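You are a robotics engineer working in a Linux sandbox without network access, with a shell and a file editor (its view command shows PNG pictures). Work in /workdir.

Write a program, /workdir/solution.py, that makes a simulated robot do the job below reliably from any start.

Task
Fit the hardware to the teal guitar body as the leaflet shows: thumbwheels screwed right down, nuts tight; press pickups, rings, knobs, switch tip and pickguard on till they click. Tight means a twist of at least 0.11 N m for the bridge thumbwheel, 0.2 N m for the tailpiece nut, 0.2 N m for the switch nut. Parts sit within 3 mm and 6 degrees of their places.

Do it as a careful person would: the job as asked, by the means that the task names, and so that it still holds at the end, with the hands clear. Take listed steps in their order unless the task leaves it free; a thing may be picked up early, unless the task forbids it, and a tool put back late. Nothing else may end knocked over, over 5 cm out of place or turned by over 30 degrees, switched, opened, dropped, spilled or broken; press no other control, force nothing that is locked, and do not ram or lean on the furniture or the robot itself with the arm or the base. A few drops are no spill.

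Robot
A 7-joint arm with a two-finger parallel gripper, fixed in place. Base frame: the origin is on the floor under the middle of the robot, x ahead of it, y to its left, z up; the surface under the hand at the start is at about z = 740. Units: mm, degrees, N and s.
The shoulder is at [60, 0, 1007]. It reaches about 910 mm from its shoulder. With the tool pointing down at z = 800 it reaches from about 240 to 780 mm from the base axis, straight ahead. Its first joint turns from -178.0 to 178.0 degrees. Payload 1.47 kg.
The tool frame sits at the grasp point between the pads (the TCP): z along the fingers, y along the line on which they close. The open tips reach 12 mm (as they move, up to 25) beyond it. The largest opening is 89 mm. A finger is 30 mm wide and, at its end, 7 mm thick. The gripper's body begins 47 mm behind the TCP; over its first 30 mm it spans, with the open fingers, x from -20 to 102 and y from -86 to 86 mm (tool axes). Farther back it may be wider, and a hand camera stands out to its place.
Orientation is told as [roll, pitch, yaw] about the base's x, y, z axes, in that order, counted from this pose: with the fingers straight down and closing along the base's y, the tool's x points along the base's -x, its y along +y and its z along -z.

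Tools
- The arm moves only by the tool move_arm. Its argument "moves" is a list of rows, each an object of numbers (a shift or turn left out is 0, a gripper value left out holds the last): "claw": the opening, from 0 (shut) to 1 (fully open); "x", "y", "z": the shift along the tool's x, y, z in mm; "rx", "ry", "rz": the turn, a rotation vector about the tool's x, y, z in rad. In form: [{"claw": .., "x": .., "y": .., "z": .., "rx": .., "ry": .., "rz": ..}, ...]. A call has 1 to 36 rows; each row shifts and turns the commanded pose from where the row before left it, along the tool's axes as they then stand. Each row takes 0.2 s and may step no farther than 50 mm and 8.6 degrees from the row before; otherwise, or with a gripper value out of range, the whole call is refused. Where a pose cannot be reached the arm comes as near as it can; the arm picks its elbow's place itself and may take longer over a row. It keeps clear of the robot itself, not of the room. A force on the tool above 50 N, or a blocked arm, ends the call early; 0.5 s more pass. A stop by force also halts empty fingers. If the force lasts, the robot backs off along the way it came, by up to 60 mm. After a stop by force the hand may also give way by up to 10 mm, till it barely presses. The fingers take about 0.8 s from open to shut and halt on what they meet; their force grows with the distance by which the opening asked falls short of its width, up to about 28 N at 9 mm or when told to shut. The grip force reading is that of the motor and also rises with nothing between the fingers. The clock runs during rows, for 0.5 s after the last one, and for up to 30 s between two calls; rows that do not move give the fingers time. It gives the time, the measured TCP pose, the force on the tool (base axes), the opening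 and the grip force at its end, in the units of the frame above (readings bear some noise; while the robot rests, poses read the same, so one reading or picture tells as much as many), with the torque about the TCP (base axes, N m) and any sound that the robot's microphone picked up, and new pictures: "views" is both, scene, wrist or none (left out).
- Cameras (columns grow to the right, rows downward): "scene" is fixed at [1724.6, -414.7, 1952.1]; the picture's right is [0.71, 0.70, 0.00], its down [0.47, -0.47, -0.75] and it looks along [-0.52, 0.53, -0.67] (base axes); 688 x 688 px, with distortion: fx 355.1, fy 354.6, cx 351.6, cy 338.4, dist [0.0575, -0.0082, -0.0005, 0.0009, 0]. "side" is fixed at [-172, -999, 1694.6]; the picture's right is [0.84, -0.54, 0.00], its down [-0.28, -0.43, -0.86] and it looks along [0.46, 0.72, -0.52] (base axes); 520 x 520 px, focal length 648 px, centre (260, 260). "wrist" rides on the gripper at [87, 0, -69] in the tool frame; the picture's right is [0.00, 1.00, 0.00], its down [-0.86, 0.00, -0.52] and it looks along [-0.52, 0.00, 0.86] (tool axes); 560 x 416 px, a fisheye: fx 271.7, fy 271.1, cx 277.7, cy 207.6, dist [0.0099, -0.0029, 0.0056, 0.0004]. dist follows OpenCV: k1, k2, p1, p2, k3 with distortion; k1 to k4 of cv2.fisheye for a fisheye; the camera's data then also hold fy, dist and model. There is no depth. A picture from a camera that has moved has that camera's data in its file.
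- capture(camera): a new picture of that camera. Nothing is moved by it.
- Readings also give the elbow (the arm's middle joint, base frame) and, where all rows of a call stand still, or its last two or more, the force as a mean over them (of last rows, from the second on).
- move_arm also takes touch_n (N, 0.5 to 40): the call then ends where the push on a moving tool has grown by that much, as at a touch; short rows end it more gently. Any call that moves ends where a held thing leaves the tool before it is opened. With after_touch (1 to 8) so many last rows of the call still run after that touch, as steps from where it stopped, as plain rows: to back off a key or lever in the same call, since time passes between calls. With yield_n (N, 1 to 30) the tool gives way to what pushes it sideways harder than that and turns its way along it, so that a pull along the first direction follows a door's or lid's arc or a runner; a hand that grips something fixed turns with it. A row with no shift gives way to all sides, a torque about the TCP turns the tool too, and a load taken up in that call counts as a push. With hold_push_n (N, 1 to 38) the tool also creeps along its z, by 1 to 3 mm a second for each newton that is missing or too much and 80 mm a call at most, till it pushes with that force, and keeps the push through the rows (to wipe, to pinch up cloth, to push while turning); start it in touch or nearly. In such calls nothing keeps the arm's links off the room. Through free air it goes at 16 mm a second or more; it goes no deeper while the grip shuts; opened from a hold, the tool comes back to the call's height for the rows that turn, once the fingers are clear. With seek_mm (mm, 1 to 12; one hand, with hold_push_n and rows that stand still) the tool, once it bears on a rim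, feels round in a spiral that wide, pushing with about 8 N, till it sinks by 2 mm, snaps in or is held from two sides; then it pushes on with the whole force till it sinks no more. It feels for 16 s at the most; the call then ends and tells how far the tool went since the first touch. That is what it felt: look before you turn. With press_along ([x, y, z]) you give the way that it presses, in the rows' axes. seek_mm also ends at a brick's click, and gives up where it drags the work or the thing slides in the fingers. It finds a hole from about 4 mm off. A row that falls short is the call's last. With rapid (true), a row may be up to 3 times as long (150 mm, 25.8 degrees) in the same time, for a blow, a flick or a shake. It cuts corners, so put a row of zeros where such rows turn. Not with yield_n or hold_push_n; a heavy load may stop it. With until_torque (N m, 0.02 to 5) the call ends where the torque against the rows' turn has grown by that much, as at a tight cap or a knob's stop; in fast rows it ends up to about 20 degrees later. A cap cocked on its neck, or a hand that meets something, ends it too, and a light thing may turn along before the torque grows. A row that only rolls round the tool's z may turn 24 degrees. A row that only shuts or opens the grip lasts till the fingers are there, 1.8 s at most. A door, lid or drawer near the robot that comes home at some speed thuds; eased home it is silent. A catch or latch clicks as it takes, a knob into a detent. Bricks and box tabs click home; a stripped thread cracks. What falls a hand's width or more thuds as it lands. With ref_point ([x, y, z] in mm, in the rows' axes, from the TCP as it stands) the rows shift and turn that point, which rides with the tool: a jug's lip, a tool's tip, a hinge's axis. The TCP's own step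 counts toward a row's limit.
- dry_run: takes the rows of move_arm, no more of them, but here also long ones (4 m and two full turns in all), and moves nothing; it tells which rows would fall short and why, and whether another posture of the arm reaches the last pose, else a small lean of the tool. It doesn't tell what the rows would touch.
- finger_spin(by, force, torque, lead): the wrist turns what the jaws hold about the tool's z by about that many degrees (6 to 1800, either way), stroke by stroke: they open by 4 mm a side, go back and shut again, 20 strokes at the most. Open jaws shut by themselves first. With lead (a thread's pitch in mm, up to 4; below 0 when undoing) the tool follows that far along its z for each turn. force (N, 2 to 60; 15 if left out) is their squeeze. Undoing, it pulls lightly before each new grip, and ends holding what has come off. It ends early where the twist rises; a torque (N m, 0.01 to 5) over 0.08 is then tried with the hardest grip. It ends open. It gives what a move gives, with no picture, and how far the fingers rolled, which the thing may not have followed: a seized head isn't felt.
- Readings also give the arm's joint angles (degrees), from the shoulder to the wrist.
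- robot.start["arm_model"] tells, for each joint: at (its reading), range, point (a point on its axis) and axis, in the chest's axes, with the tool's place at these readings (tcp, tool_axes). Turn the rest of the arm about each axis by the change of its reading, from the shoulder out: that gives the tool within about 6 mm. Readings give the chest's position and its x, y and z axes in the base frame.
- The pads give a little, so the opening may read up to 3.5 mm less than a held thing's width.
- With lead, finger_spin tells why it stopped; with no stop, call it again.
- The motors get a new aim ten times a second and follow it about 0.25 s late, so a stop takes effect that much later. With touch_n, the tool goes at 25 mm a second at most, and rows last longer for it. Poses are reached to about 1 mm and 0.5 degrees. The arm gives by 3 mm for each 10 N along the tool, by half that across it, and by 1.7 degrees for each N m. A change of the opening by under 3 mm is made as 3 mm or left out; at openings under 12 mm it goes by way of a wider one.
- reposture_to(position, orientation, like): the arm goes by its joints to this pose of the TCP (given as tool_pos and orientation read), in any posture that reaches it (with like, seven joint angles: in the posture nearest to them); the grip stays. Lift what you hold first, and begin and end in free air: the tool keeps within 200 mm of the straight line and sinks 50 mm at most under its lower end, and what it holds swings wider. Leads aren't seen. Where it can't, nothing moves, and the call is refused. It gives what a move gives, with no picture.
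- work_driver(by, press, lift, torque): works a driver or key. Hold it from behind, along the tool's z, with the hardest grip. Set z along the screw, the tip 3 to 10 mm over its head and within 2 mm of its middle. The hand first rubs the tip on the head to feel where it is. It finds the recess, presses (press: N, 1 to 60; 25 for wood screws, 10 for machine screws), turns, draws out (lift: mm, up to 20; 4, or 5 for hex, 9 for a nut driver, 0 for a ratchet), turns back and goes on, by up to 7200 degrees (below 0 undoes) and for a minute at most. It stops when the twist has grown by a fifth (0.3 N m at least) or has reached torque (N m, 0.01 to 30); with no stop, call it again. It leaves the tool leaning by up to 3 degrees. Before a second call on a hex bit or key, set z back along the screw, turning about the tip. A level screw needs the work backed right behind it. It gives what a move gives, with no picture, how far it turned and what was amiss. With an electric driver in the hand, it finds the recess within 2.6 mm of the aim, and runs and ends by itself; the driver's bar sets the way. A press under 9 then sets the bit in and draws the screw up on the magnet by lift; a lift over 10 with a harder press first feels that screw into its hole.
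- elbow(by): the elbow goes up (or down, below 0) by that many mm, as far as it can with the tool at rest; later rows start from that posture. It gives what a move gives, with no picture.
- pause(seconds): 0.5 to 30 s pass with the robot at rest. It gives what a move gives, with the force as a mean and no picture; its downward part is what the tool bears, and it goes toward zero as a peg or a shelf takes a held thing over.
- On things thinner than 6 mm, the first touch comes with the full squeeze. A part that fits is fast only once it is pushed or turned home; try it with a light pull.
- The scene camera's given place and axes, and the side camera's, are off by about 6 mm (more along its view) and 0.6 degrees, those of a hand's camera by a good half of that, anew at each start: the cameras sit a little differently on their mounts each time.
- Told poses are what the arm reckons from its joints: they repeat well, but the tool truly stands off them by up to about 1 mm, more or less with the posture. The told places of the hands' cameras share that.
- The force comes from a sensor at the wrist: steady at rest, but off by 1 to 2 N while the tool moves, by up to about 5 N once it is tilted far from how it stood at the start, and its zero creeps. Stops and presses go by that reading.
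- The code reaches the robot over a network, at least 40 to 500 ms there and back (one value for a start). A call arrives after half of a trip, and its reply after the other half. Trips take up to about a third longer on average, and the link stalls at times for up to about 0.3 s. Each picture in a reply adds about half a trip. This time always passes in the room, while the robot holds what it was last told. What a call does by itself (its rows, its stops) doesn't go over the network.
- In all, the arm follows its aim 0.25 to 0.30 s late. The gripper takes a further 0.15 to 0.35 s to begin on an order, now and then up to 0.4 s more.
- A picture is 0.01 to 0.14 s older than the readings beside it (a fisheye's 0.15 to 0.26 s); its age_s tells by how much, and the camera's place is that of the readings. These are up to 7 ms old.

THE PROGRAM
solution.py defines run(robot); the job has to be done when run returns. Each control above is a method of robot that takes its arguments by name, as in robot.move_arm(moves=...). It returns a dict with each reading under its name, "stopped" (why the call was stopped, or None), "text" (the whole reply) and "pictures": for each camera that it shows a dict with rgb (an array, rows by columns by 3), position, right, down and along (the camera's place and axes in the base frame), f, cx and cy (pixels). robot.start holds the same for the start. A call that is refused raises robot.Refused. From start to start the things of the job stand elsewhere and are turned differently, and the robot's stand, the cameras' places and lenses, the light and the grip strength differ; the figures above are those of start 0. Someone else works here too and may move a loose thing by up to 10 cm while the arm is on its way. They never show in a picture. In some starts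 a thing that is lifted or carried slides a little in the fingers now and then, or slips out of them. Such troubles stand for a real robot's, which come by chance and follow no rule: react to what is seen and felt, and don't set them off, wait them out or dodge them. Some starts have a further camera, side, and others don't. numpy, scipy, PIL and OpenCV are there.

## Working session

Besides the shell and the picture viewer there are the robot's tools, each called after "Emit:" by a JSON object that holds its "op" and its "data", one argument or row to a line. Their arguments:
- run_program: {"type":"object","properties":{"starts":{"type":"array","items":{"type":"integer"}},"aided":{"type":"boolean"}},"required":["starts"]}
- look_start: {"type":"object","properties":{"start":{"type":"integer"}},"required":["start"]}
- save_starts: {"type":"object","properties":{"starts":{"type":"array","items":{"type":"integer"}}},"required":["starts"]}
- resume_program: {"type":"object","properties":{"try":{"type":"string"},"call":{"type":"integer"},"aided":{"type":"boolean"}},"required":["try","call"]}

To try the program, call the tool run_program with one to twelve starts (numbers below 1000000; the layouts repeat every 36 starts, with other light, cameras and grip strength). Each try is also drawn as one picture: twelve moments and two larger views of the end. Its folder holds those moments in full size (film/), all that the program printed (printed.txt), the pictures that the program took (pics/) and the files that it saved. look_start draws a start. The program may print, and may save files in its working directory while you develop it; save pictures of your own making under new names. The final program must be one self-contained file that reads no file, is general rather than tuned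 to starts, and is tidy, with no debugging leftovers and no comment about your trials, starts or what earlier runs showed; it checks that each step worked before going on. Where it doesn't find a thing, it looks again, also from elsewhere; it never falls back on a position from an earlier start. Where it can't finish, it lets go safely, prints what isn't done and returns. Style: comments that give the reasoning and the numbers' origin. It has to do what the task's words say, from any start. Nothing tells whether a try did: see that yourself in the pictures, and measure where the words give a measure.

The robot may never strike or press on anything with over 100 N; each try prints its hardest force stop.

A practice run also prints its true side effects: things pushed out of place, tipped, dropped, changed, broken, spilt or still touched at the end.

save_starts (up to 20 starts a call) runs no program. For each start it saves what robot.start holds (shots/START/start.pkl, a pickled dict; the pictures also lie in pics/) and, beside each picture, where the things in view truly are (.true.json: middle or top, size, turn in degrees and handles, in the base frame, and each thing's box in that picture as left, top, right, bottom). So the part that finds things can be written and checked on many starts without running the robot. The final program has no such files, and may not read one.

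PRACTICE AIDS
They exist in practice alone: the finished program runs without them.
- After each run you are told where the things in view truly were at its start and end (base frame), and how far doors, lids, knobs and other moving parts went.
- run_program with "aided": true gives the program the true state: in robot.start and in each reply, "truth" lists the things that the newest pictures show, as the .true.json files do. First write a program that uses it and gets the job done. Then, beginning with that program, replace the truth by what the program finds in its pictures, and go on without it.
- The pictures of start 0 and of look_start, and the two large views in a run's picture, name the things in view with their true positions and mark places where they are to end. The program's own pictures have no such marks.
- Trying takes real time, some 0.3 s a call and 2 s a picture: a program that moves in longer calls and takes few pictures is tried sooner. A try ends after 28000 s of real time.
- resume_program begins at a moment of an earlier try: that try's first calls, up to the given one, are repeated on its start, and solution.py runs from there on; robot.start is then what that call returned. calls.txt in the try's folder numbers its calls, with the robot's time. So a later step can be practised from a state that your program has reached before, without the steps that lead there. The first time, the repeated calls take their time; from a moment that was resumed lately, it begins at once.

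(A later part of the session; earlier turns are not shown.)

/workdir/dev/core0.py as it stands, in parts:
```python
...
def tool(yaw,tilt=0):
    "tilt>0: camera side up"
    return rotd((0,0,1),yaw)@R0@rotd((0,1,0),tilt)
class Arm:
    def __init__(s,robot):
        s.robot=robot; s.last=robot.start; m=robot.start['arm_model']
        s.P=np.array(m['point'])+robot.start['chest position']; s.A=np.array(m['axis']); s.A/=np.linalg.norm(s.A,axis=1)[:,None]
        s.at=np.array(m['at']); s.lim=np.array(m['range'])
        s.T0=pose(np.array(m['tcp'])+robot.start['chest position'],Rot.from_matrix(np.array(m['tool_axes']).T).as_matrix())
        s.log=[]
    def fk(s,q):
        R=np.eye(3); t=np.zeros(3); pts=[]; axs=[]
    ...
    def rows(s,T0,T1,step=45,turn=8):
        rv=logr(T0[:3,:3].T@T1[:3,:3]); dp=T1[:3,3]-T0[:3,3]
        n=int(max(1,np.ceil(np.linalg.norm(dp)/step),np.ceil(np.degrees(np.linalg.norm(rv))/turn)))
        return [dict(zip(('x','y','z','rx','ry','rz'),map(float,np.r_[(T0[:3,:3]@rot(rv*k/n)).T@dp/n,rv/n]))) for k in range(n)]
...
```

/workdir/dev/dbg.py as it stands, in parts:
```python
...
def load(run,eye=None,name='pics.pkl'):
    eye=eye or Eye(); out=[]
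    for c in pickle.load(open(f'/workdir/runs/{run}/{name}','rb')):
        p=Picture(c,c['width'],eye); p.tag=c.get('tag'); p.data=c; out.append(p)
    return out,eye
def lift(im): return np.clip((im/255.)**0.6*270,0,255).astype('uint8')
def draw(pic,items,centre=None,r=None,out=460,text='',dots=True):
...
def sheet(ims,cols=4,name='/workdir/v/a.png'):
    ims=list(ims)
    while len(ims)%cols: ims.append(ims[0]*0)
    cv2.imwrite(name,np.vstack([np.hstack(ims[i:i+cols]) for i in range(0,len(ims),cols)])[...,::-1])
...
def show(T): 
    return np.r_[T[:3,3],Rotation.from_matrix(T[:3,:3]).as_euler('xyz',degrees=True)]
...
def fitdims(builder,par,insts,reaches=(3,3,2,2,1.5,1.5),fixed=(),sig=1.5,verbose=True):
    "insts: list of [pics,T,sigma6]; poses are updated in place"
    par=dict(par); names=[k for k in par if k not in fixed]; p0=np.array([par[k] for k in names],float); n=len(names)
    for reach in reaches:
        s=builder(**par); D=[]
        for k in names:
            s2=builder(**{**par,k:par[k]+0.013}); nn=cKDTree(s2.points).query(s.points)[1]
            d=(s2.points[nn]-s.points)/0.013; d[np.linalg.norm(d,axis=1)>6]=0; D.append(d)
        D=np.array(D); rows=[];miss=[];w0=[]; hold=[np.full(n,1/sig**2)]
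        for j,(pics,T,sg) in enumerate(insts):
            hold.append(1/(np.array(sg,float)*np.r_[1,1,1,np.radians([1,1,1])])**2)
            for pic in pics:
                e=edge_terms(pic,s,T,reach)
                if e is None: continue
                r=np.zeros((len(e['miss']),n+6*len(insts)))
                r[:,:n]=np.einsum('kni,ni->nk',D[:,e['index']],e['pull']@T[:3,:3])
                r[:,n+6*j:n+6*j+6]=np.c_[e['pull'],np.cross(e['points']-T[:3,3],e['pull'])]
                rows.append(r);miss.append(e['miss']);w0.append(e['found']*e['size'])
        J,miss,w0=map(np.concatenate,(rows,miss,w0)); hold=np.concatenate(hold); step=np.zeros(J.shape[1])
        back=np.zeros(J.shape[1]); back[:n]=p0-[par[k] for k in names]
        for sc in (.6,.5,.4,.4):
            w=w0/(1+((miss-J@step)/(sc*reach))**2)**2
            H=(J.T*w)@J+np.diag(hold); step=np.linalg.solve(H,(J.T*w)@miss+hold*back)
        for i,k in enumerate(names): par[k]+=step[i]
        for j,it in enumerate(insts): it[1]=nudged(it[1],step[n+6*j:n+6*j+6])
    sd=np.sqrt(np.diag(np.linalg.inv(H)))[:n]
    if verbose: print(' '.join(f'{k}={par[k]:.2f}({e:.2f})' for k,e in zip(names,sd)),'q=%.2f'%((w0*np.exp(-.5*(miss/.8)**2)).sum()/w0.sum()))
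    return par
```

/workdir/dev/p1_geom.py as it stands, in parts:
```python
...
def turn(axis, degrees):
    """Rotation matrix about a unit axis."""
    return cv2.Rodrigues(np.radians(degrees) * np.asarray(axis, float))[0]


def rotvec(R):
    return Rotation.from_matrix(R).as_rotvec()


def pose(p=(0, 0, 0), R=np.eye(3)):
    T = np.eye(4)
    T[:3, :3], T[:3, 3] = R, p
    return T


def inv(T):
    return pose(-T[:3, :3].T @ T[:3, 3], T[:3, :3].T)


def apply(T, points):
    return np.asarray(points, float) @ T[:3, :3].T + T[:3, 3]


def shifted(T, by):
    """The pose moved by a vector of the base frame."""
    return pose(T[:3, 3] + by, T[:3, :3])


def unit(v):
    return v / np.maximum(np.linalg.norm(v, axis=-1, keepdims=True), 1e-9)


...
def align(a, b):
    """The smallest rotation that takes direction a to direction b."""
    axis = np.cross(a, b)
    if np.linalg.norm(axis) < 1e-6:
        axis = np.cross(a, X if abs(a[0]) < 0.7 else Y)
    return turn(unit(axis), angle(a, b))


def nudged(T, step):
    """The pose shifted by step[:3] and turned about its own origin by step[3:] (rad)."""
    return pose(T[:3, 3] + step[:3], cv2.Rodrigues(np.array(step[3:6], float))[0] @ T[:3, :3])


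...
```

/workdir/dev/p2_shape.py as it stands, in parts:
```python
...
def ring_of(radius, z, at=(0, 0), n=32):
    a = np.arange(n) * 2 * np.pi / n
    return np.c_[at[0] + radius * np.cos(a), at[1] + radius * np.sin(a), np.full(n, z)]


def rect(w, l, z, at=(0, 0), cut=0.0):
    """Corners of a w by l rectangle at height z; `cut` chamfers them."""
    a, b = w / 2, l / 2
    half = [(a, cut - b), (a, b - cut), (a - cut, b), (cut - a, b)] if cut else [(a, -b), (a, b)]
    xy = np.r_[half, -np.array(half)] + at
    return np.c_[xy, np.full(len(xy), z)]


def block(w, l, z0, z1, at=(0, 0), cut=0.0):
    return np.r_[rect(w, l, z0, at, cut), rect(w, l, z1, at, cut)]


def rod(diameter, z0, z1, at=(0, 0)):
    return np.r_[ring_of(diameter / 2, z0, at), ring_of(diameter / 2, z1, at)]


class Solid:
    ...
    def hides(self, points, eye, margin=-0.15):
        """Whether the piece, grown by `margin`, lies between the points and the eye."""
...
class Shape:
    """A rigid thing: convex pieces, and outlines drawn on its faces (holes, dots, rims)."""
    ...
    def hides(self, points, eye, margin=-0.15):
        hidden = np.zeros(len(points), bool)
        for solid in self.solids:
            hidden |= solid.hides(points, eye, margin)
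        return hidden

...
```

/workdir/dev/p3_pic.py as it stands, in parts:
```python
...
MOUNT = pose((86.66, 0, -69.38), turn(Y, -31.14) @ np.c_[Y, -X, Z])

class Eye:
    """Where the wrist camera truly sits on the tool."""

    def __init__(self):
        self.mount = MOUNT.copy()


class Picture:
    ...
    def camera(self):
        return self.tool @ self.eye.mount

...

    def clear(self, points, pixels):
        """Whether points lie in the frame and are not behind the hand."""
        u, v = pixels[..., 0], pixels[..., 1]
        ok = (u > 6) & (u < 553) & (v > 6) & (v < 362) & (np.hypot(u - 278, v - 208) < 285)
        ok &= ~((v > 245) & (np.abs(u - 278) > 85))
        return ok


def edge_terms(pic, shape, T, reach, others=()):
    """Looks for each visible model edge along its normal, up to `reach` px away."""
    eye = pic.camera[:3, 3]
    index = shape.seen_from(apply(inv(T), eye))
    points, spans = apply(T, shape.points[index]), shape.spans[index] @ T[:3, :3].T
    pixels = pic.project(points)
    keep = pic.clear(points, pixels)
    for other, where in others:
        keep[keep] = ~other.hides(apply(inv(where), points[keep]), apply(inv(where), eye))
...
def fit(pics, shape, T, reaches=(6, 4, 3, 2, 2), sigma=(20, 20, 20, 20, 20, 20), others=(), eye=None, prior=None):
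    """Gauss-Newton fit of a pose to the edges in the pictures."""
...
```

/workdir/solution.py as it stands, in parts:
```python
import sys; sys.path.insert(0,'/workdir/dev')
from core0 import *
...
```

View /workdir/start0/pics/000_side.png

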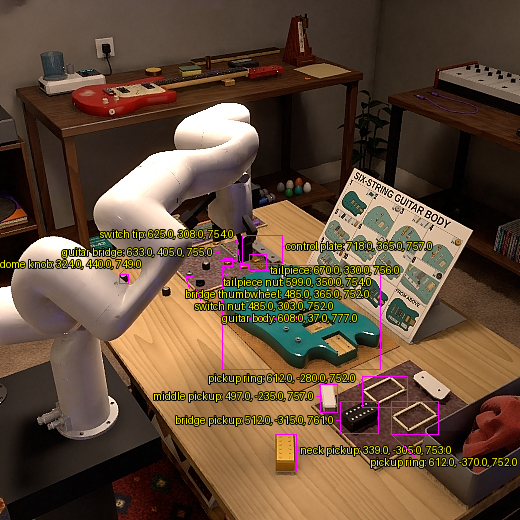

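```bash
cd /workdir; ls start0 start0/pics v pics runs/* | head -100; python -c "
import json
d=json.load(open('shots/0/pics/000_scene.true.json'))
print(type(d));
for t in (d if isinstance(d,list) else d['things']): print(t)
" | cut -c1-260
```

```text
pics:

runs/003_start3:
pics

runs/004_start0:
calls.txt
film
film.png
log.pkl
pics
printed.txt
solution.py

runs/005_start8:
calls.txt
film
film.png
pics
pics.pkl
printed.txt
solution.py

runs/006_start8:
calls.txt
film
film.png
pics
pics.pkl
printed.txt
solution.py

runs/007_start2:
calls.txt
film
film.png
pics
printed.txt
solution.py

runs/007_start7:
calls.txt
film
film.png
pics
pics.pkl
printed.txt
solution.py
truth.pkl

start0:
pics

start0/pics:
000_scene.json
000_scene.png
000_side.json
000_side.png
000_wrist.json
000_wrist.png

v:
a.png
b.png
leaf0.png
leaf1.png
leaf10.png
leaf11.png
leaf2.png
leaf3.png
leaf4.png
leaf5.png
leaf6.png
leaf7.png
leaf8.png
leaf9.png
m.png
<class 'dict'>
{'name': 'guitar body', 'centre': [608.0, 37.0, 777.0], 'size': [386.0, 274.0, 67.0], 'yaw': -90.0, 'tilt': 0, 'foot_top_z': [744.0, 811.0], 'box': [201, 340, 291, 412]}
{'name': 'guitar bridge', 'centre': [633.0, 405.0, 755.0], 'size': [14.0, 88.0, 14.0], 'yaw': 0.0, 'tilt': 0, 'foot_top_z': [748.0, 762.0], 'box': [304, 333, 319, 343]}
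{'name': 'tailpiece', 'centre': [670.0, 330.0, 756.0], 'size': [20.0, 104.0, 16.0], 'yaw': 0.0, 'tilt': 0, 'foot_top_z': [748.0, 764.0], 'box': [295, 342, 314, 356]}
{'name': 'control plate', 'centre': [718.0, 365.0, 757.0], 'size': [172.0, 32.0, 3.0], 'yaw': -90.0, 'tilt': 0, 'foot_top_z': [756.0, 759.0], 'box': [301, 339, 331, 359]}
{'name': 'bridge thumbwheel', 'centre': [485.0, 427.0, 752.0], 'size': [22.0, 22.0, 8.0], 'yaw': -90.0, 'tilt': 0, 'foot_top_z': [748.0, 756.0]}
{'name': 'bridge thumbwheel', 'centre': [485.0, 365.0, 752.0], 'size': [22.0, 22.0, 8.0], 'yaw': -90.0, 'tilt': 0, 'foot_top_z': [748.0, 756.0]}
{'name': 'tailpiece nut', 'centre': [635.0, 477.0, 746.0], 'size': [25.0, 25.0, 13.0], 'yaw': 2.0, 'tilt': 0, 'foot_top_z': [740.0, 753.0]}
{'name': 'tailpiece nut', 'centre': [599.0, 350.0, 754.0], 'size': [25.0, 25.0, 13.0], 'yaw': -89.0, 'tilt': 0, 'foot_top_z': [748.0, 761.0], 'box': [296, 338, 302, 342]}
{'name': 'neck pickup', 'centre': [339.0, -305.0, 753.0], 'size': [38.0, 70.0, 27.0], 'yaw': 146.0, 'tilt': 0, 'foot_top_z': [740.0, 767.0], 'box': [133, 376, 155, 388]}
{'name': 'middle pickup', 'centre': [497.0, -235.0, 757.0], 'size': [18.0, 70.0, 27.0], 'yaw': 82.0, 'tilt': 90, 'foot_top_z': [748.0, 766.0], 'box': [166, 387, 186, 397]}
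{'name': 'bridge pickup', 'centre': [512.0, -315.0, 761.0], 'size': [38.0, 70.0, 27.0], 'yaw': -90.0, 'tilt': 0, 'foot_top_z': [748.0, 775.0], 'box': [150, 395, 167, 413]}
{'name': 'pickup ring', 'centre': [612.0, -280.0, 752.0], 'size': [50.0, 82.0, 9.0], 'yaw': -90.0, 'tilt': 0, 'foot_top_z': [748.0, 757.0], 'box': [167, 405, 189, 425]}
{'name': 'pickup ring', 'centre': [612.0, -370.0, 752.0], 'size': [50.0, 82.0, 9.0], 'yaw': -90.0, 'tilt': 0, 'foot_top_z': [748.0, 757.0], 'box': [144, 418, 167, 440]}
{'name': 'switch nut', 'centre': [485.0, 303.0, 752.0], 'size': [26.0, 26.0, 9.0], 'yaw': -90.0, 'tilt': 0, 'foot_top_z': [748.0, 757.0], 'box': [275, 332, 280, 336]}
{'name': 'switch tip', 'centre': [625.0, 308.0, 754.0], 'size': [12.0, 12.0, 20.0], 'yaw': -104.0, 'tilt': 90, 'foot_top_z': [746.0, 762.0]}
{'name': 'dome knob', 'centre': [324.0, 440.0, 749.0], 'size': [22.0, 22.0, 18.0], 'yaw': -4.0, 'tilt': 0, 'foot_top_z': [740.0, 759.0]}
```

```bash
cd /workdir; python -c "
import cv2,glob
for f in sorted(glob.glob('v/leaf*.png')): print(f, cv2.imread(f).shape)
"
cat > /tmp/t.py <<'E'
import sys; sys.path.insert(0,'/workdir/dev')
from dbg import *
pics,eye=load('007_start7')
ims=[]
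for p in pics[50:58]:
    im=lift(p.rgb).copy(); cv2.putText(im,'%.1f'%p.width,(4,16),0,.55,(255,255,0),1); ims.append(im)
sheet(ims[:6],3)
E
python /tmp/t.py
```

```text
v/leaf0.png (1082, 1456, 3)
v/leaf1.png (1082, 1456, 3)
v/leaf10.png (1082, 1456, 3)
v/leaf11.png (1082, 1456, 3)
v/leaf2.png (1082, 1456, 3)
v/leaf3.png (1082, 1456, 3)
v/leaf4.png (1082, 1456, 3)
v/leaf5.png (1082, 1456, 3)
v/leaf6.png (1082, 1456, 3)
v/leaf7.png (1082, 1456, 3)
v/leaf8.png (1082, 1456, 3)
v/leaf9.png (1082, 1456, 3)
```

View /workdir/v/a.png

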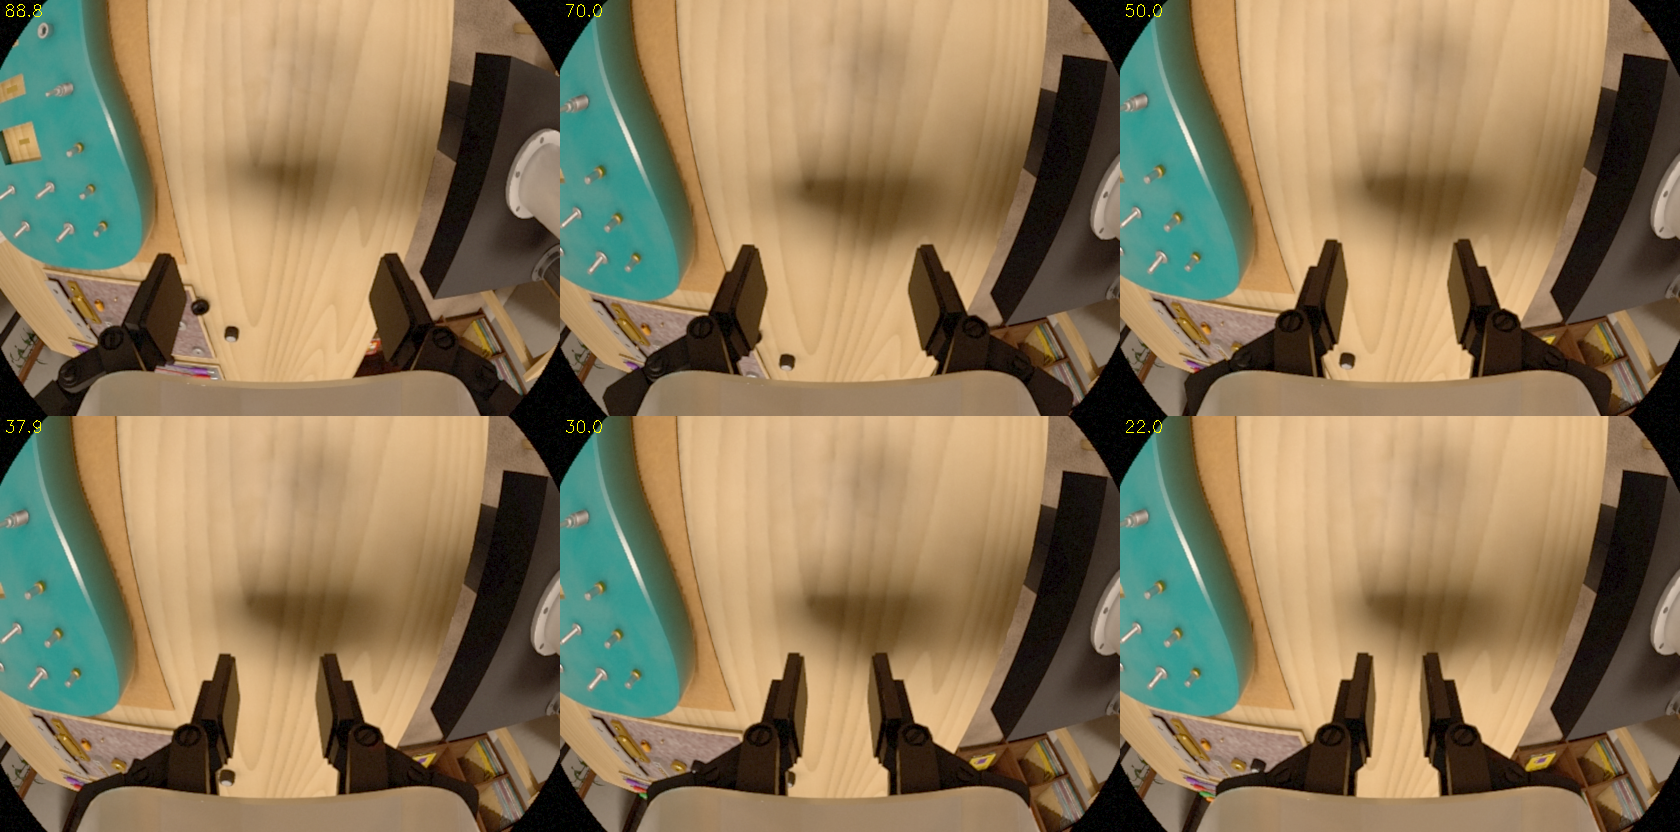

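```bash
cd /workdir; cat > /tmp/t.py <<'E'
import sys; sys.path.insert(0,'/workdir/dev')
from dbg import *
pics,eye=load('007_start7')
T,m=pickle.load(open('/tmp/cal7.pkl','rb')); m=m.copy(); m[2,3]-=1.2; eye.mount=m
print(show(m),show(MOUNT))
def reach(w): return 25.15-55+np.sqrt(55**2-(w/2-8.5)**2)
def fingers(w,a=30,t1=7,l1=18,t2=12,l2=42):
    z=reach(w); P=[]
    for s in (1,-1):
        P.append(block(a,t1,z-l2,z,(0,s*(w+t1)/2)))
        P.append(block(a,t2-t1,z-l2,z-l1,(0,s*(w+t1+t2)/2)))
    return Shape(P)
Picture.clear=lambda s,p,px: (px[...,1]<362)
ims=[]
for p in [pics[i] for i in (50,51,53,55,56,57)]:
    ims.append(draw(p,[(fingers(p.width),p.tool)],apply(p.tool,(0,p.width/2,-5)),r=75,out=560,text=p.width))
sheet(ims,3)
E
python /tmp/t.py
```

```text
[ 87.82  -0.37 -73.82 -31.08   0.15  89.88] [ 86.66   0.   -69.38 -31.14   0.    90.  ]
```

View /workdir/v/a.png

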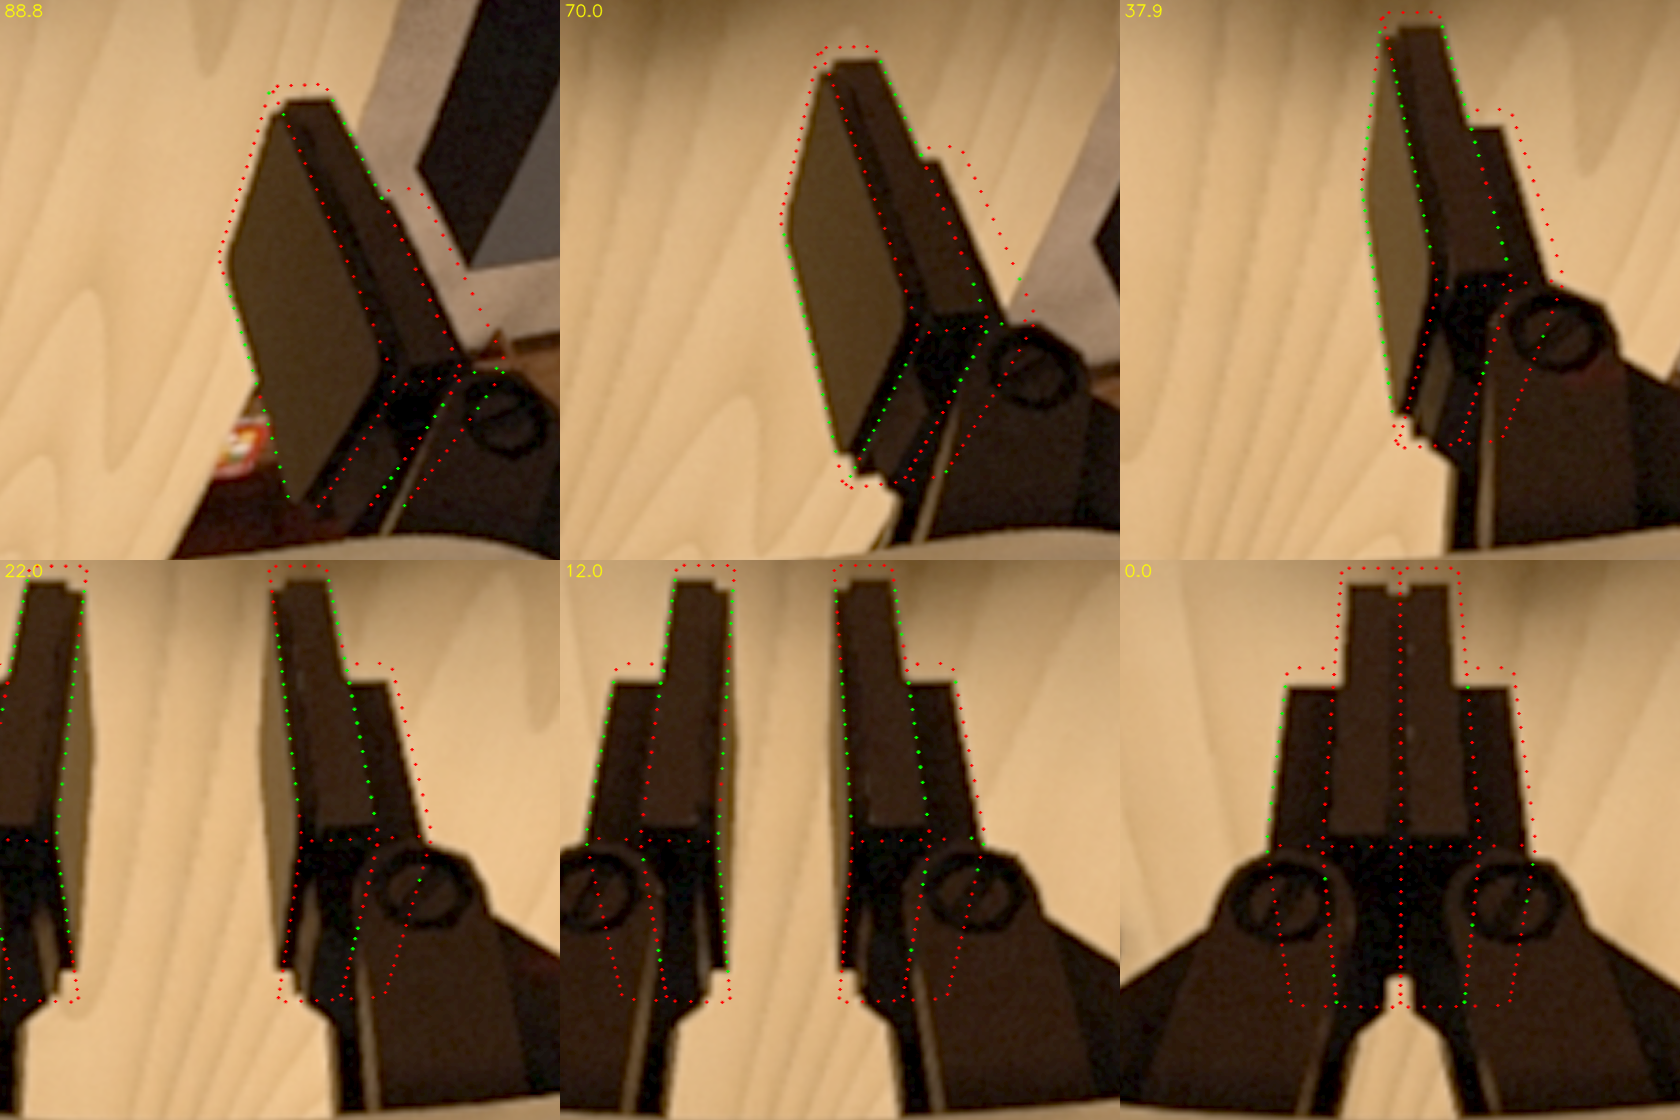

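```bash
cd /workdir; cat > /tmp/t.py <<'E'
import sys; sys.path.insert(0,'/workdir/dev')
from dbg import *
pics,eye=load('007_start7')
T,m=pickle.load(open('/tmp/cal7.pkl','rb')); m=m.copy(); m[2,3]-=1.2; eye.mount=m
def reach(w): return 25.15-55+np.sqrt(55**2-(w/2-8.5)**2)
def fingers(w,a=30,ap=28,tp=1.5,t1=7,l1=17,t2=12,a2=18,l2=38,dz=-1,dp=.8,dy=0):
    z=reach(w)+dz; P=[]; w=w+2*dy
    for s in (1,-1):
        P.append(block(ap,tp,z-l2+dp,z-dp,(0,s*(w+tp)/2)))
        P.append(block(a,t1-tp,z-l2,z,(0,s*(w+t1+tp)/2)))
        P.append(block(a2,t2-t1,z-l1-14,z-l1,(0,s*(w+t1+t2)/2)))
    return Shape(P,step=1.5)
Picture.clear=lambda s,p,px: (px[...,1]<355)
# dims from many openings, one mount
par=dict(a=30,ap=28,tp=1.5,t1=7,l1=17,t2=12,a2=18,l2=38,dz=-1.5,dp=.8,dy=0); names=list(par); p0=np.array(list(par.values()),float)
S=[Picture(pickle.load(open(f'shots/{k}/start.pkl','rb'))['pictures']['wrist'],88.8,Eye()) for k in range(36)]
groups=[pics[50:58]]+[[s] for s in S]
from scipy.spatial import cKDTree
for r in (10,8,6,5,4,3,3,2,2,2):
    n=len(names); rows=[];miss=[];w0=[]; cache={}
    for j,g in enumerate(groups):
        for p in g:
            if p.width not in cache:
                s=fingers(p.width,**par); D=[]
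                for k in names:
                    s2=fingers(p.width,**{**par,k:par[k]+.013}); nn=cKDTree(s2.points).query(s.points)[1]; d=(s2.points[nn]-s.points)/.013; d[np.linalg.norm(d,axis=1)>6]=0; D.append(d)
                cache[p.width]=s,np.array(D)
            s,D=cache[p.width]; e=edge_terms(p,s,p.tool,r); R=p.tool[:3,:3]
            row=np.zeros((len(e['miss']),n+6*len(groups)))
            if r<=4: row[:,:n]=np.einsum('kni,ni->nk',D[:,e['index']],e['pull']@R)
            row[:,n+6*j:n+6*j+6]=np.c_[-e['pull']@R,-np.cross(e['points']-p.camera[:3,3],e['pull'])@R]
            rows.append(row);miss.append(e['miss']);w0.append(e['found']*e['size'])
    J,miss,w0=map(np.concatenate,(rows,miss,w0))
    hold=np.r_[np.full(n,1/2**2),np.tile([1/3**2]*3+[1/np.radians(.35)**2]*3,len(groups))]
    back=np.r_[p0-[par[k] for k in names],np.concatenate([np.r_[MOUNT[:3,3]-g[0].eye.mount[:3,3],rotvec(MOUNT[:3,:3]@g[0].eye.mount[:3,:3].T)] for g in groups])]
    step=np.zeros(J.shape[1])
    for sc in (.6,.5,.4,.4):
        w=w0/(1+((miss-J@step)/(sc*r))**2)**2
        step=np.linalg.solve((J.T*w)@J+np.diag(hold),(J.T*w)@miss+hold*back)
    for i,k in enumerate(names): par[k]+=step[i]
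    for j,g in enumerate(groups): g[0].eye.mount=nudged(g[0].eye.mount,step[n+6*j:n+6*j+6])
print({k:round(v,2) for k,v in par.items()})
M=np.array([show(g[0].eye.mount) for g in groups]); print(M[0],M[8],M[9]); print(M[1:].mean(0),M[1:].std(0))
T,m=pickle.load(open('/tmp/cal8.pkl','rb')); m[2,3]+=5.3; print('cal8',show(m))
ims=[]
for p in [pics[i] for i in (50,53,57)]+S[:3]:
    ims.append(draw(p,[(fingers(p.width,**par),p.tool)],apply(p.tool,(0,p.width/2,-5)),r=75,out=560,text=p.width))
sheet(ims,3)
E
python /tmp/t.py
```

```text
{'a': np.float64(29.05), 'ap': np.float64(28.91), 'tp': np.float64(2.77), 't1': np.float64(8.43), 'l1': np.float64(16.01), 't2': np.float64(13.62), 'a2': np.float64(15.34), 'l2': np.float64(36.89), 'dz': np.float64(-2.06), 'dp': np.float64(0.01), 'dy': np.float64(0.05)}
[ 88.77   0.05 -72.57 -31.74   0.12  90.  ] [ 87.94  -0.03 -73.56 -31.21   0.14  89.99] [ 84.45  -2.3  -67.55 -31.05   0.27  89.87]
[ 86.26   0.08 -69.77 -31.16   0.1   89.95] [2.02 1.58 2.39 0.13 0.37 0.26]
cal8 [ 85.07  -2.23 -64.95 -31.1    0.26  89.79]
```

View /workdir/v/a.png

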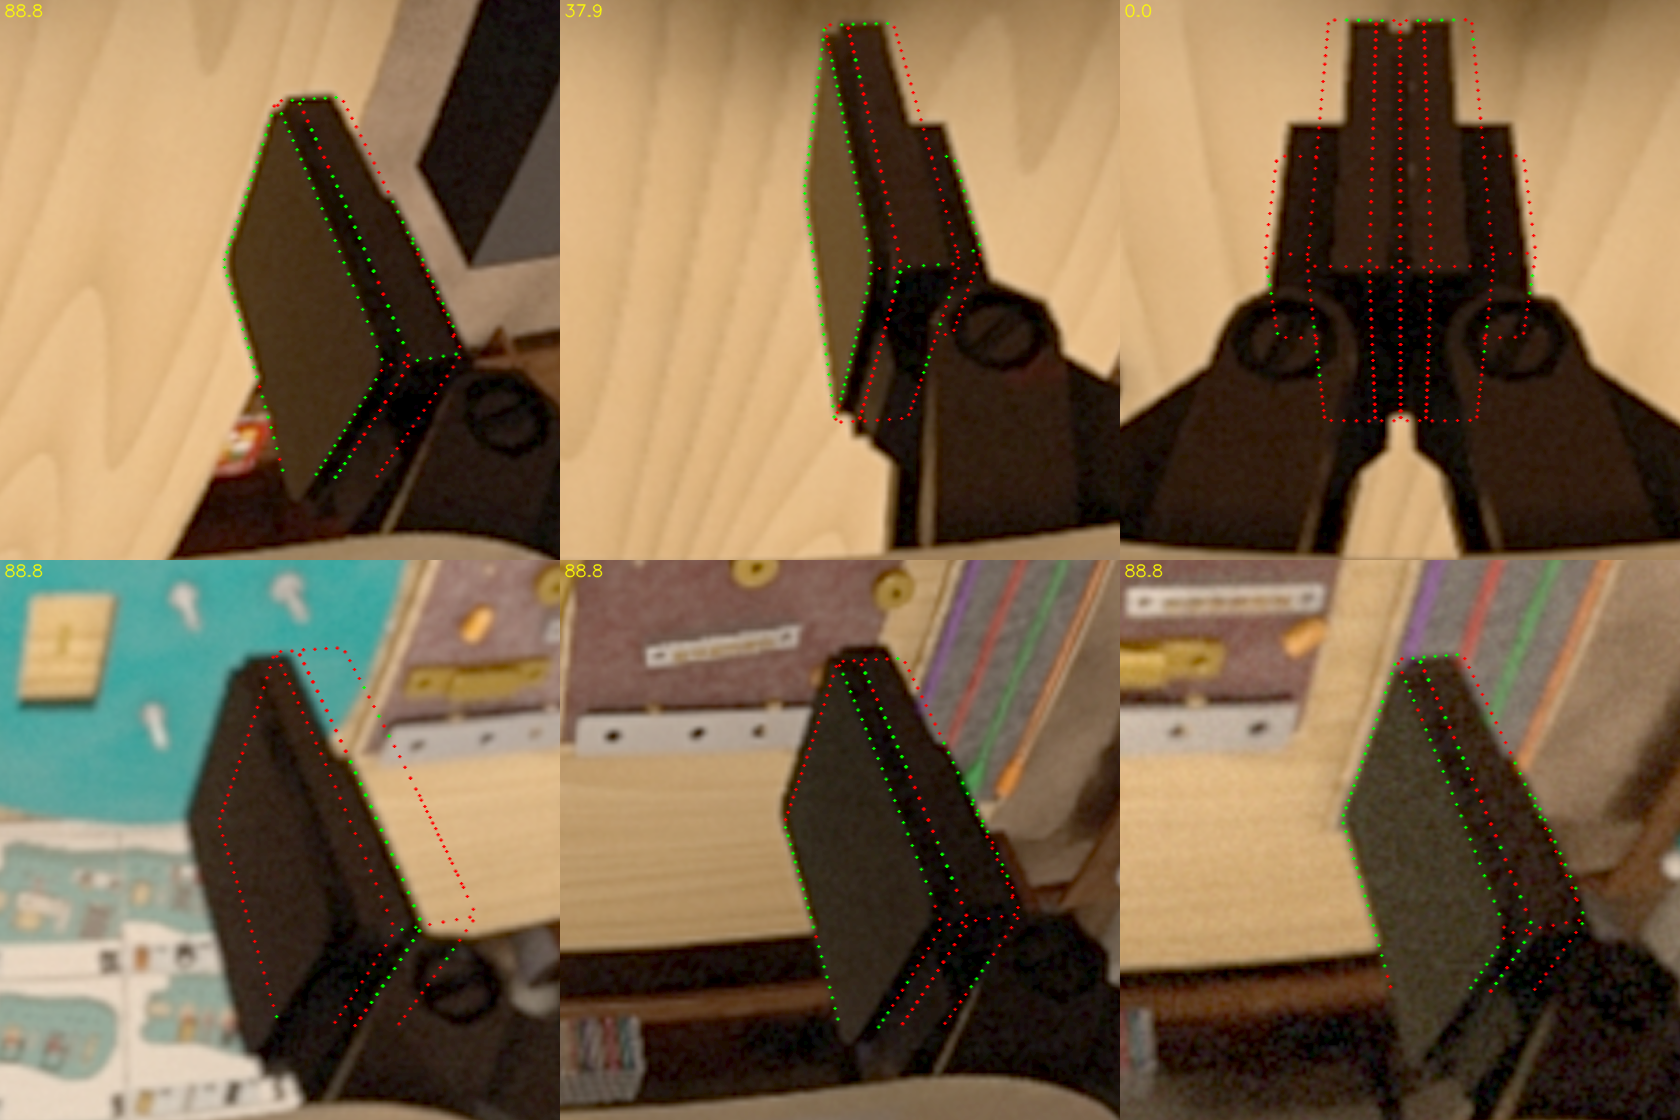

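```bash
cd /workdir; cat > dev/p4_parts.py <<'E'
from p3_pic import *


def disc(diameter, z, at=(0, 0), facing=1):
    """A round mark (a hole, dot or cap) on a face that looks up (1) or down (-1)."""
    return ring_of(diameter / 2, z, at, 16), facing * Z


def bores(diameter, top, places=((0, 0),), bottom=0):
    return [disc(diameter, z, at, facing) for at in places for z, facing in ((top, 1), (bottom, -1))]


def pickup(width, height, rows):
    body = np.r_[block(70, width, 0, height - 3, cut=3), rect(64, width - 6, height, cut=1.5)]
    return Shape([body], [disc(5, height, (x, y)) for x in range(-25, 26, 10) for y in rows])


POSTS = [(-37, 73), (37, 73)]
STUDS = [(-41, 123), (41, 123)]
POTS = [(-94, 117), (-94, 77), (-94, 37)]
SWITCH = (-94, -15)
SOCKETS = [(-79, -69), (-79, -117)]
CAVITIES = [(25, 39), (-32, 19), (-89, 39)]
GUARD = np.array([(-44.5, 16), (-29, 22.5), (35, 18.5), (41, 10), (41, -16.5), (36, -21), (-35.5, -20.5), (-44, 9)])

BODY = Shape(
    [rod(d, 0, h, at) for at in POSTS for d, h in ((5, 22), (10.5, 3))]
    + [rod(d, 0, h, at) for at in STUDS for d, h in ((6, 22), (14, 2.5))]
    + [rod(d, 0, h, at) for at in POTS for d, h in ((5.7, 17.5), (8.4, 5))]
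    + [rod(d, 0, h, SWITCH) for d, h in ((9, 11), (6.5, 15), (4, 26))]
    + [rod(12.7, 0, 8.3, at) for at in SOCKETS],
    [(rect(71, w, 0, (0, y)), Z) for y, w in CAVITIES] + [disc(8.5, 8.3, at) for at in SOCKETS]
    + [disc(4, -11.5, (x, y)) for x in (-16, 16) for y in (-146, -181)])

SHAPES = {
    "thumbwheel": Shape([rod(22, 0, 8)], bores(5, 8)),
    "tailpiece nut": Shape([rod(14, 0, 4), rod(25, 4, 13)], bores(6, 13)),
    "switch nut": Shape([rod(26, 0, 9)], bores(10.3, 9)),
    "knob": Shape([np.r_[rod(22.4, 0, 15), ring_of(9.65, 18)]], [disc(14.1, 18), disc(7, 0, facing=-1)]),
    "switch tip": Shape([np.r_[rod(12, 0, 16), ring_of(3.5, 20)]], [disc(6, 0, facing=-1)]),
    "tailpiece": Shape([block(104, 20, 0, 7), np.r_[block(52, 20, 7, 13), rect(45.3, 13.2, 16.3)]],
                       bores(8, 7, [(-41, 0), (41, 0)])),
    "bridge": Shape([block(88, 14, 0, 11.5)] + [block(7.6, 5.8, 11.5, 13.3, (x, 0)) for x in range(-25, 26, 10)],
                    bores(6.2, 11.5, [(-37, 0), (37, 0)])),
    "bridge pickup": pickup(38, 27.5, (-9, 9)),
    "middle pickup": pickup(18, 27, (0,)),
    "neck pickup": pickup(38, 27.5, (-9, 9)),
    "ring": Shape([block(82.3, 5.5, 0, 8, (0, y)) for y in (-22.4, 22.4)]
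                  + [block(5.5, 50.3, 0, 8, (x, 0)) for x in (-38.4, 38.4)]),
    "control plate": Shape([block(172, 32, 0, 3)], bores(10.4, 3, [(x, 0) for x in (68, 28, -12, -64)])),
    "pickguard": Shape([np.array([(x, y, z) for x, y in GUARD for z in (0, 3)])],
                       [disc(4.5, 3, (x, 0)) for x in (-24, 24)]),
}
E
cat > dev/p5_arm.py <<'E'
from p4_parts import *

DOWN = np.diag([-1.0, 1.0, -1.0])   # the tool's axes at orientation (0, 0, 0)
WIDEST = 89.0
CRUISE = 900.0


class Trouble(Exception):
    """A step that did not work."""


def tool_axes(yaw, tilt=0.0):
    """Fingers down, turned by yaw; a tilt above 0 raises the camera's side."""
    return turn(Z, yaw) @ DOWN @ turn(Y, tilt)


def finger_reach(width):
    """How far the tips lie beyond the TCP: they swing on 55 mm links, from 12 (open) to 25 mm."""
    return np.sqrt(55 ** 2 - (width / 2 - 8.5) ** 2) - 29.85


class Arm:
    def __init__(self, robot):
        self.robot, self.last, self.eye = robot, robot.start, Eye()
        model, chest = robot.start["arm_model"], np.array(robot.start["chest position"])
        self.points, self.axes = np.array(model["point"]) + chest, unit(np.array(model["axis"], float))
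        self.rest, self.limits = np.array(model["at"]), np.array(model["range"])
        self.rest_pose = pose(model["tcp"] + chest, Rotation.from_matrix(np.array(model["tool_axes"]).T).as_matrix())
        self.offsets = []
        self.heard = ""

    def forward(self, q):
        R, t, points, axes = np.eye(3), np.zeros(3), [], []
        for point, axis, change in zip(self.points, self.axes, q - self.rest):
            points.append(R @ point + t), axes.append(R @ axis)
            step = turn(axis, change)
            t, R = t + R @ (point - step @ point), R @ step
        return pose(t, R) @ self.rest_pose, np.array(points), np.array(axes)

    def posture(self, T, seed=None):
        """Elbow-up joint angles for a tool pose, or None."""
        wrist = T[:3, 3] - 247 * T[:3, 2] - self.points[1]
        if np.linalg.norm(wrist) > 790:
            return None
        if seed is None:
            q = np.array([np.degrees(np.arctan2(wrist[1], wrist[0])), 20, 0, 90, 0, 70, 0.0])
            now = self.forward(q)[0]
            now = align(now[:3, 2], T[:3, 2]) @ now[:3, :3]
            q[6] = np.degrees(np.arctan2(T[:3, 0] @ now[:, 1], T[:3, 0] @ now[:, 0]))
        else:
            q = seed.copy()
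        share = np.array([1, 1, 0.3, 1, 1, 1, 1])
        for _ in range(40):
            now, points, axes = self.forward(q)
            error = np.r_[T[:3, 3] - now[:3, 3], 300 * cv2.Rodrigues(T[:3, :3] @ now[:3, :3].T)[0][:, 0]]
            if np.linalg.norm(error) < 0.2:
                if seed is None:
                    q[6] = (q[6] + 180) % 360 - 180
                return q if np.all((q > self.limits[:, 0] + 3) & (q < self.limits[:, 1] - 3)) else None
            J = np.r_[np.cross(axes, now[:3, 3] - points).T, 300 * axes.T] * share
            step = np.degrees(share * (J.T @ np.linalg.solve(J @ J.T + 100 * np.eye(6), error)))
            q = q + step * min(1, 15 / np.abs(step).max())
            q[3] = max(q[3], 12)
        return None

    @property
    def told(self):
        R = Rotation.from_euler("xyz", self.last["orientation"], degrees=True).as_matrix()
        return pose(self.last["tool_pos"], R @ DOWN)

    @property
    def T(self):
        """The tool's pose, in the frame that the camera's readings use."""
        return nudged(self.told, np.mean(self.offsets, 0)) if self.offsets else self.told

    @property
    def q(self):
        return np.array(self.last["joint angles"])

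    @property
    def width(self):
        return self.last["grip_width"]

    @property
    def force(self):
        return np.array(self.last.get("mean force", self.last["force"]))

    def call(self, name, **arguments):
        self.last = getattr(self.robot, name)(**arguments)
        return self.last

    def look(self):
        pic = Picture(self.robot.capture(camera="wrist")["pictures"]["wrist"], self.width, self.eye)
        told = self.told
        self.offsets.append(np.r_[pic.tool[:3, 3] - told[:3, 3], rotvec(pic.tool[:3, :3] @ told[:3, :3].T)])
        return pic

    def rows(self, start, end, step):
        spin, shift = rotvec(start[:3, :3].T @ end[:3, :3]), end[:3, 3] - start[:3, 3]
        count = int(max(1, np.ceil(np.linalg.norm(shift) / step), np.ceil(np.degrees(np.linalg.norm(spin)) / 8)))
        return [dict(zip(("x", "y", "z", "rx", "ry", "rz"),
                         map(float, np.r_[shift @ start[:3, :3] @ cv2.Rodrigues(spin * k / count)[0], spin] / count)))
                for k in range(count)]

    def move(self, *targets, step=40.0, still=2, **options):
        """Straight lines through the targets; returns why the call was stopped, or None."""
        rows, start = [], self.T
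        for target in targets:
            rows += self.rows(start, target, step)
            start = target
        rows += [{}] * still
        for first in range(0, len(rows), 36):
            if self.call("move_arm", moves=rows[first:first + 36], **options)["stopped"]:
                break
        return self.last["stopped"]

    def shift(self, by, **options):
        return self.move(shifted(self.T, by), **options)

    def grip(self, width):
        self.call("move_arm", moves=[{"claw": float(np.clip(width / WIDEST, 0, 1))}, {}, {}, {}])

    def raised(self, T):
        """A reachable pose over T at cruising height; far out it lies nearer to the base."""
        inward = -unit((T[:3, 3] - self.points[0]) * (1, 1, 0))
        for back in range(0, 161, 20):
            high = shifted(T, max(CRUISE - T[2, 3], 0) * Z + back * inward)
            if self.posture(high) is not None:
                return high
        raise Trouble("a pose is out of reach")

    def travel(self, T):
        """Up, across by the joints, and down to T."""
        high = self.raised(T)
        if self.T[2, 3] < CRUISE - 5:
            self.move(self.raised(self.T), still=0)
        told = nudged(high, -np.mean(self.offsets, 0)) if self.offsets else high
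        angles = Rotation.from_matrix(told[:3, :3] @ DOWN).as_euler("xyz", degrees=True)
        self.call("reposture_to", position=told[:3, 3].tolist(), orientation=angles.tolist(),
                  like=self.posture(high).tolist())
        return self.move(T)


def viewpoint(point, yaw, distance, tilt=0.0, low=0.0):
    """The tool pose that has the point at this distance, `low` degrees under the picture's middle."""
    R = tool_axes(yaw, tilt)
    return pose(point - R @ (MOUNT[:3, 3] + distance * turn(Y, -low) @ MOUNT[:3, 2]), R)
E
python - <<'E'
import re
s=open('/workdir/dev/p3_pic.py').read()
old=s[s.index("    def clear(self"):s.index("def edge_terms")]
new='''    def clear(self, points, pixels):
        """Whether points lie in the frame and are not behind the hand."""
        u, v = pixels[..., 0], pixels[..., 1]
        ok = (u > 6) & (u < 553) & (v > 6) & (v < 360) & (np.hypot(u - 278, v - 208) < 285)
        ok[ok] = ~finger_shape(round(self.width)).hides(apply(inv(self.tool), points[ok]), self.eye.mount[:3, 3], 0.6)
        return ok


'''
s=s.replace(old,new)
s=s.replace('''class Eye:''','''def finger_reach(width):
    """How far the tips lie beyond the TCP: they swing on 55 mm links, from 12 (open) to 25 mm."""
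    return np.sqrt(55 ** 2 - (width / 2 - 8.5) ** 2) - 29.85


@functools.lru_cache(None)
def finger_shape(width):
    """Both fingers in the tool frame: a 30 by 7 mm plate, a rib behind it, and the links above."""
    tip, pieces = finger_reach(width), []
    for side in (1, -1):
        inner = side * width / 2
        pieces += [block(30, 7, tip - 40, tip, (0, inner + side * 3.5)),
                   block(20, 13, tip - 40, tip - 16, (0, inner + side * 6.5)),
                   np.r_[rect(34, 20, tip - 36, (0, inner + side * 16)), rect(40, 66, -60, (0, side * 47))]]
    return Shape(pieces, step=1000)


class Eye:''')
open('/workdir/dev/p3_pic.py','w').write(s)
s=open('/workdir/dev/p5_arm.py').read()
s=s[:s.index("def finger_reach")]+s[s.index("class Arm:"):]
open('/workdir/dev/p5_arm.py','w').write(s)
s=open('/workdir/dev/p1_geom.py').read()
open('/workdir/dev/p1_geom.py','w').write("import functools\n\n"+s)
E
cat > dev/lab.py <<'E'
"experiment helpers"
import os, time
from p5_arm import *
from dbg import *
class Lab(Arm):
    def __init__(s,robot):
        super().__init__(robot); s.pics=[]; s.n=0; s.verbose=False; s.tag=''
    def call(s,name,**kw):
        r=super().call(name,**kw); s.n+=1
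        if s.verbose or r['stopped'] or 'sound' in r['text']: s.say(name)
        return r
    def say(s,tag=''):
        r=s.last; extra=[l for l in r['text'].split('\n') if not l.startswith(('time_s','tool_pos','orientation','force','mean force','torque','grip','joint','elbow','chest','truth'))]
        print(f"#{s.n} {tag} t={r['time_s']:.0f} p={s.T[:3,3]} F={s.force} M={np.array(r['torque'])} w={r['grip_width']} g={r['gripper_force']}",' | '.join(extra)[:420])
    def look(s,tag=None):
        r=s.robot.capture(camera='wrist'); s.n+=1; c=r['pictures']['wrist']; s.truth=r.get('truth')
        pic=Picture(c,s.width,s.eye); told=s.told
        s.offsets.append(np.r_[pic.tool[:3,3]-told[:3,3],rotvec(pic.tool[:3,:3]@told[:3,:3].T)])
        c['width']=s.width; c['tag']=tag or s.tag; c['n']=s.n; s.pics.append(c); return pic
    def save(s,**state):
        pickle.dump(s.pics,open('pics.pkl','wb')); pickle.dump(dict(mount=s.eye.mount,offsets=s.offsets,**state),open('state.pkl','wb'))
    def load(s,run):
        d=pickle.load(open(f'/workdir/runs/{run}/state.pkl','rb')); s.eye.mount=d['mount']; s.offsets=d['offsets']; return d
    def views(s,P,n=3,dist=170,avoid=None):
        az=np.degrees(np.arctan2(P[1],P[0]-60)); out=[]
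        for yaw,tilt in [(az+15,0),(az+110,0),(az-110,0),(az-15,35),(az+50,25),(az-55,25)]:
            T=viewpoint(np.array(P,float),yaw,dist,tilt,-5)
            if len(out)<n and s.posture(T) is not None:
                s.travel(T); out.append(s.look())
        return out
    def calibrate(s,B):
        pics=[]
        for yaw in (20,110,-160,-70):
            s.travel(pose(apply(B,(-35,30,125)),tool_axes(yaw))); pics.append(s.look('cal'))
        B,q=fit(pics,BODY,B,(14,10,8,6,4,3,2,2),sigma=(20,20,.2,.3,.3,10),eye=s.eye)
        print('body',show(B),q,'mount',show(s.eye.mount)); return B
E
cat > solution.py <<'E'
import sys; sys.path.insert(0,'/workdir/dev')
from lab import *
def run(robot):
    a=Lab(robot); tr=robot.start['truth']
    B=a.calibrate(pose((tr[0]['centre'][0]+4.2,tr[0]['centre'][1]+2.9,784),turn(Z,tr[0]['yaw']+90)))
    P=pose((485,365,748)); pics=a.views(P[:3,3])
    P,q=fit(pics,SHAPES['thumbwheel'],P,sigma=(9,9,9,3,3,1)); print('wheel',show(P),q)
    a.grip(32)
    G=pose(P[:3,3]+(0,0,1.5+finger_reach(22)),tool_axes(180)); a.travel(shifted(G,30*Z)); a.move(G,step=5,touch_n=4)
    a.grip(0); a.say('gripped'); H=inv(a.T)@P; H[1,3]=0; pic=a.look('held0')
    a.shift(40*Z); pic=a.look('held1'); Q,q=fit([pic],SHAPES['thumbwheel'],pic.tool@H,sigma=(3,3,.5,2,2,1)); print(show(H),show(inv(pic.tool)@Q),q)
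    top=apply(B,(-37,73,22)); G=pose(top+(0,0,8)-tool_axes(180)@H[:3,3],tool_axes(180)); a.travel(G)
    pic=a.look('hover'); B2,q=fit([pic],BODY,B,(4,3,2,2),sigma=(3,3,.1,.1,.1,1),others=[(SHAPES['thumbwheel'],pic.tool@H)]); print('post',top,apply(B2,(-37,73,22)),q)
    a.shift((apply(B2,(-37,73,22))-apply(pic.tool,H[:3,3]))*(1,1,0))
    a.shift(-20*Z,step=1.5,touch_n=3); a.call('pause',seconds=.5); a.say('touch'); print('bottom over body',apply(inv(B2),apply(a.T,H[:3,3]))); a.look('touch')
    a.save(B=B2,H=H)
E
```

```text
(no output)
```

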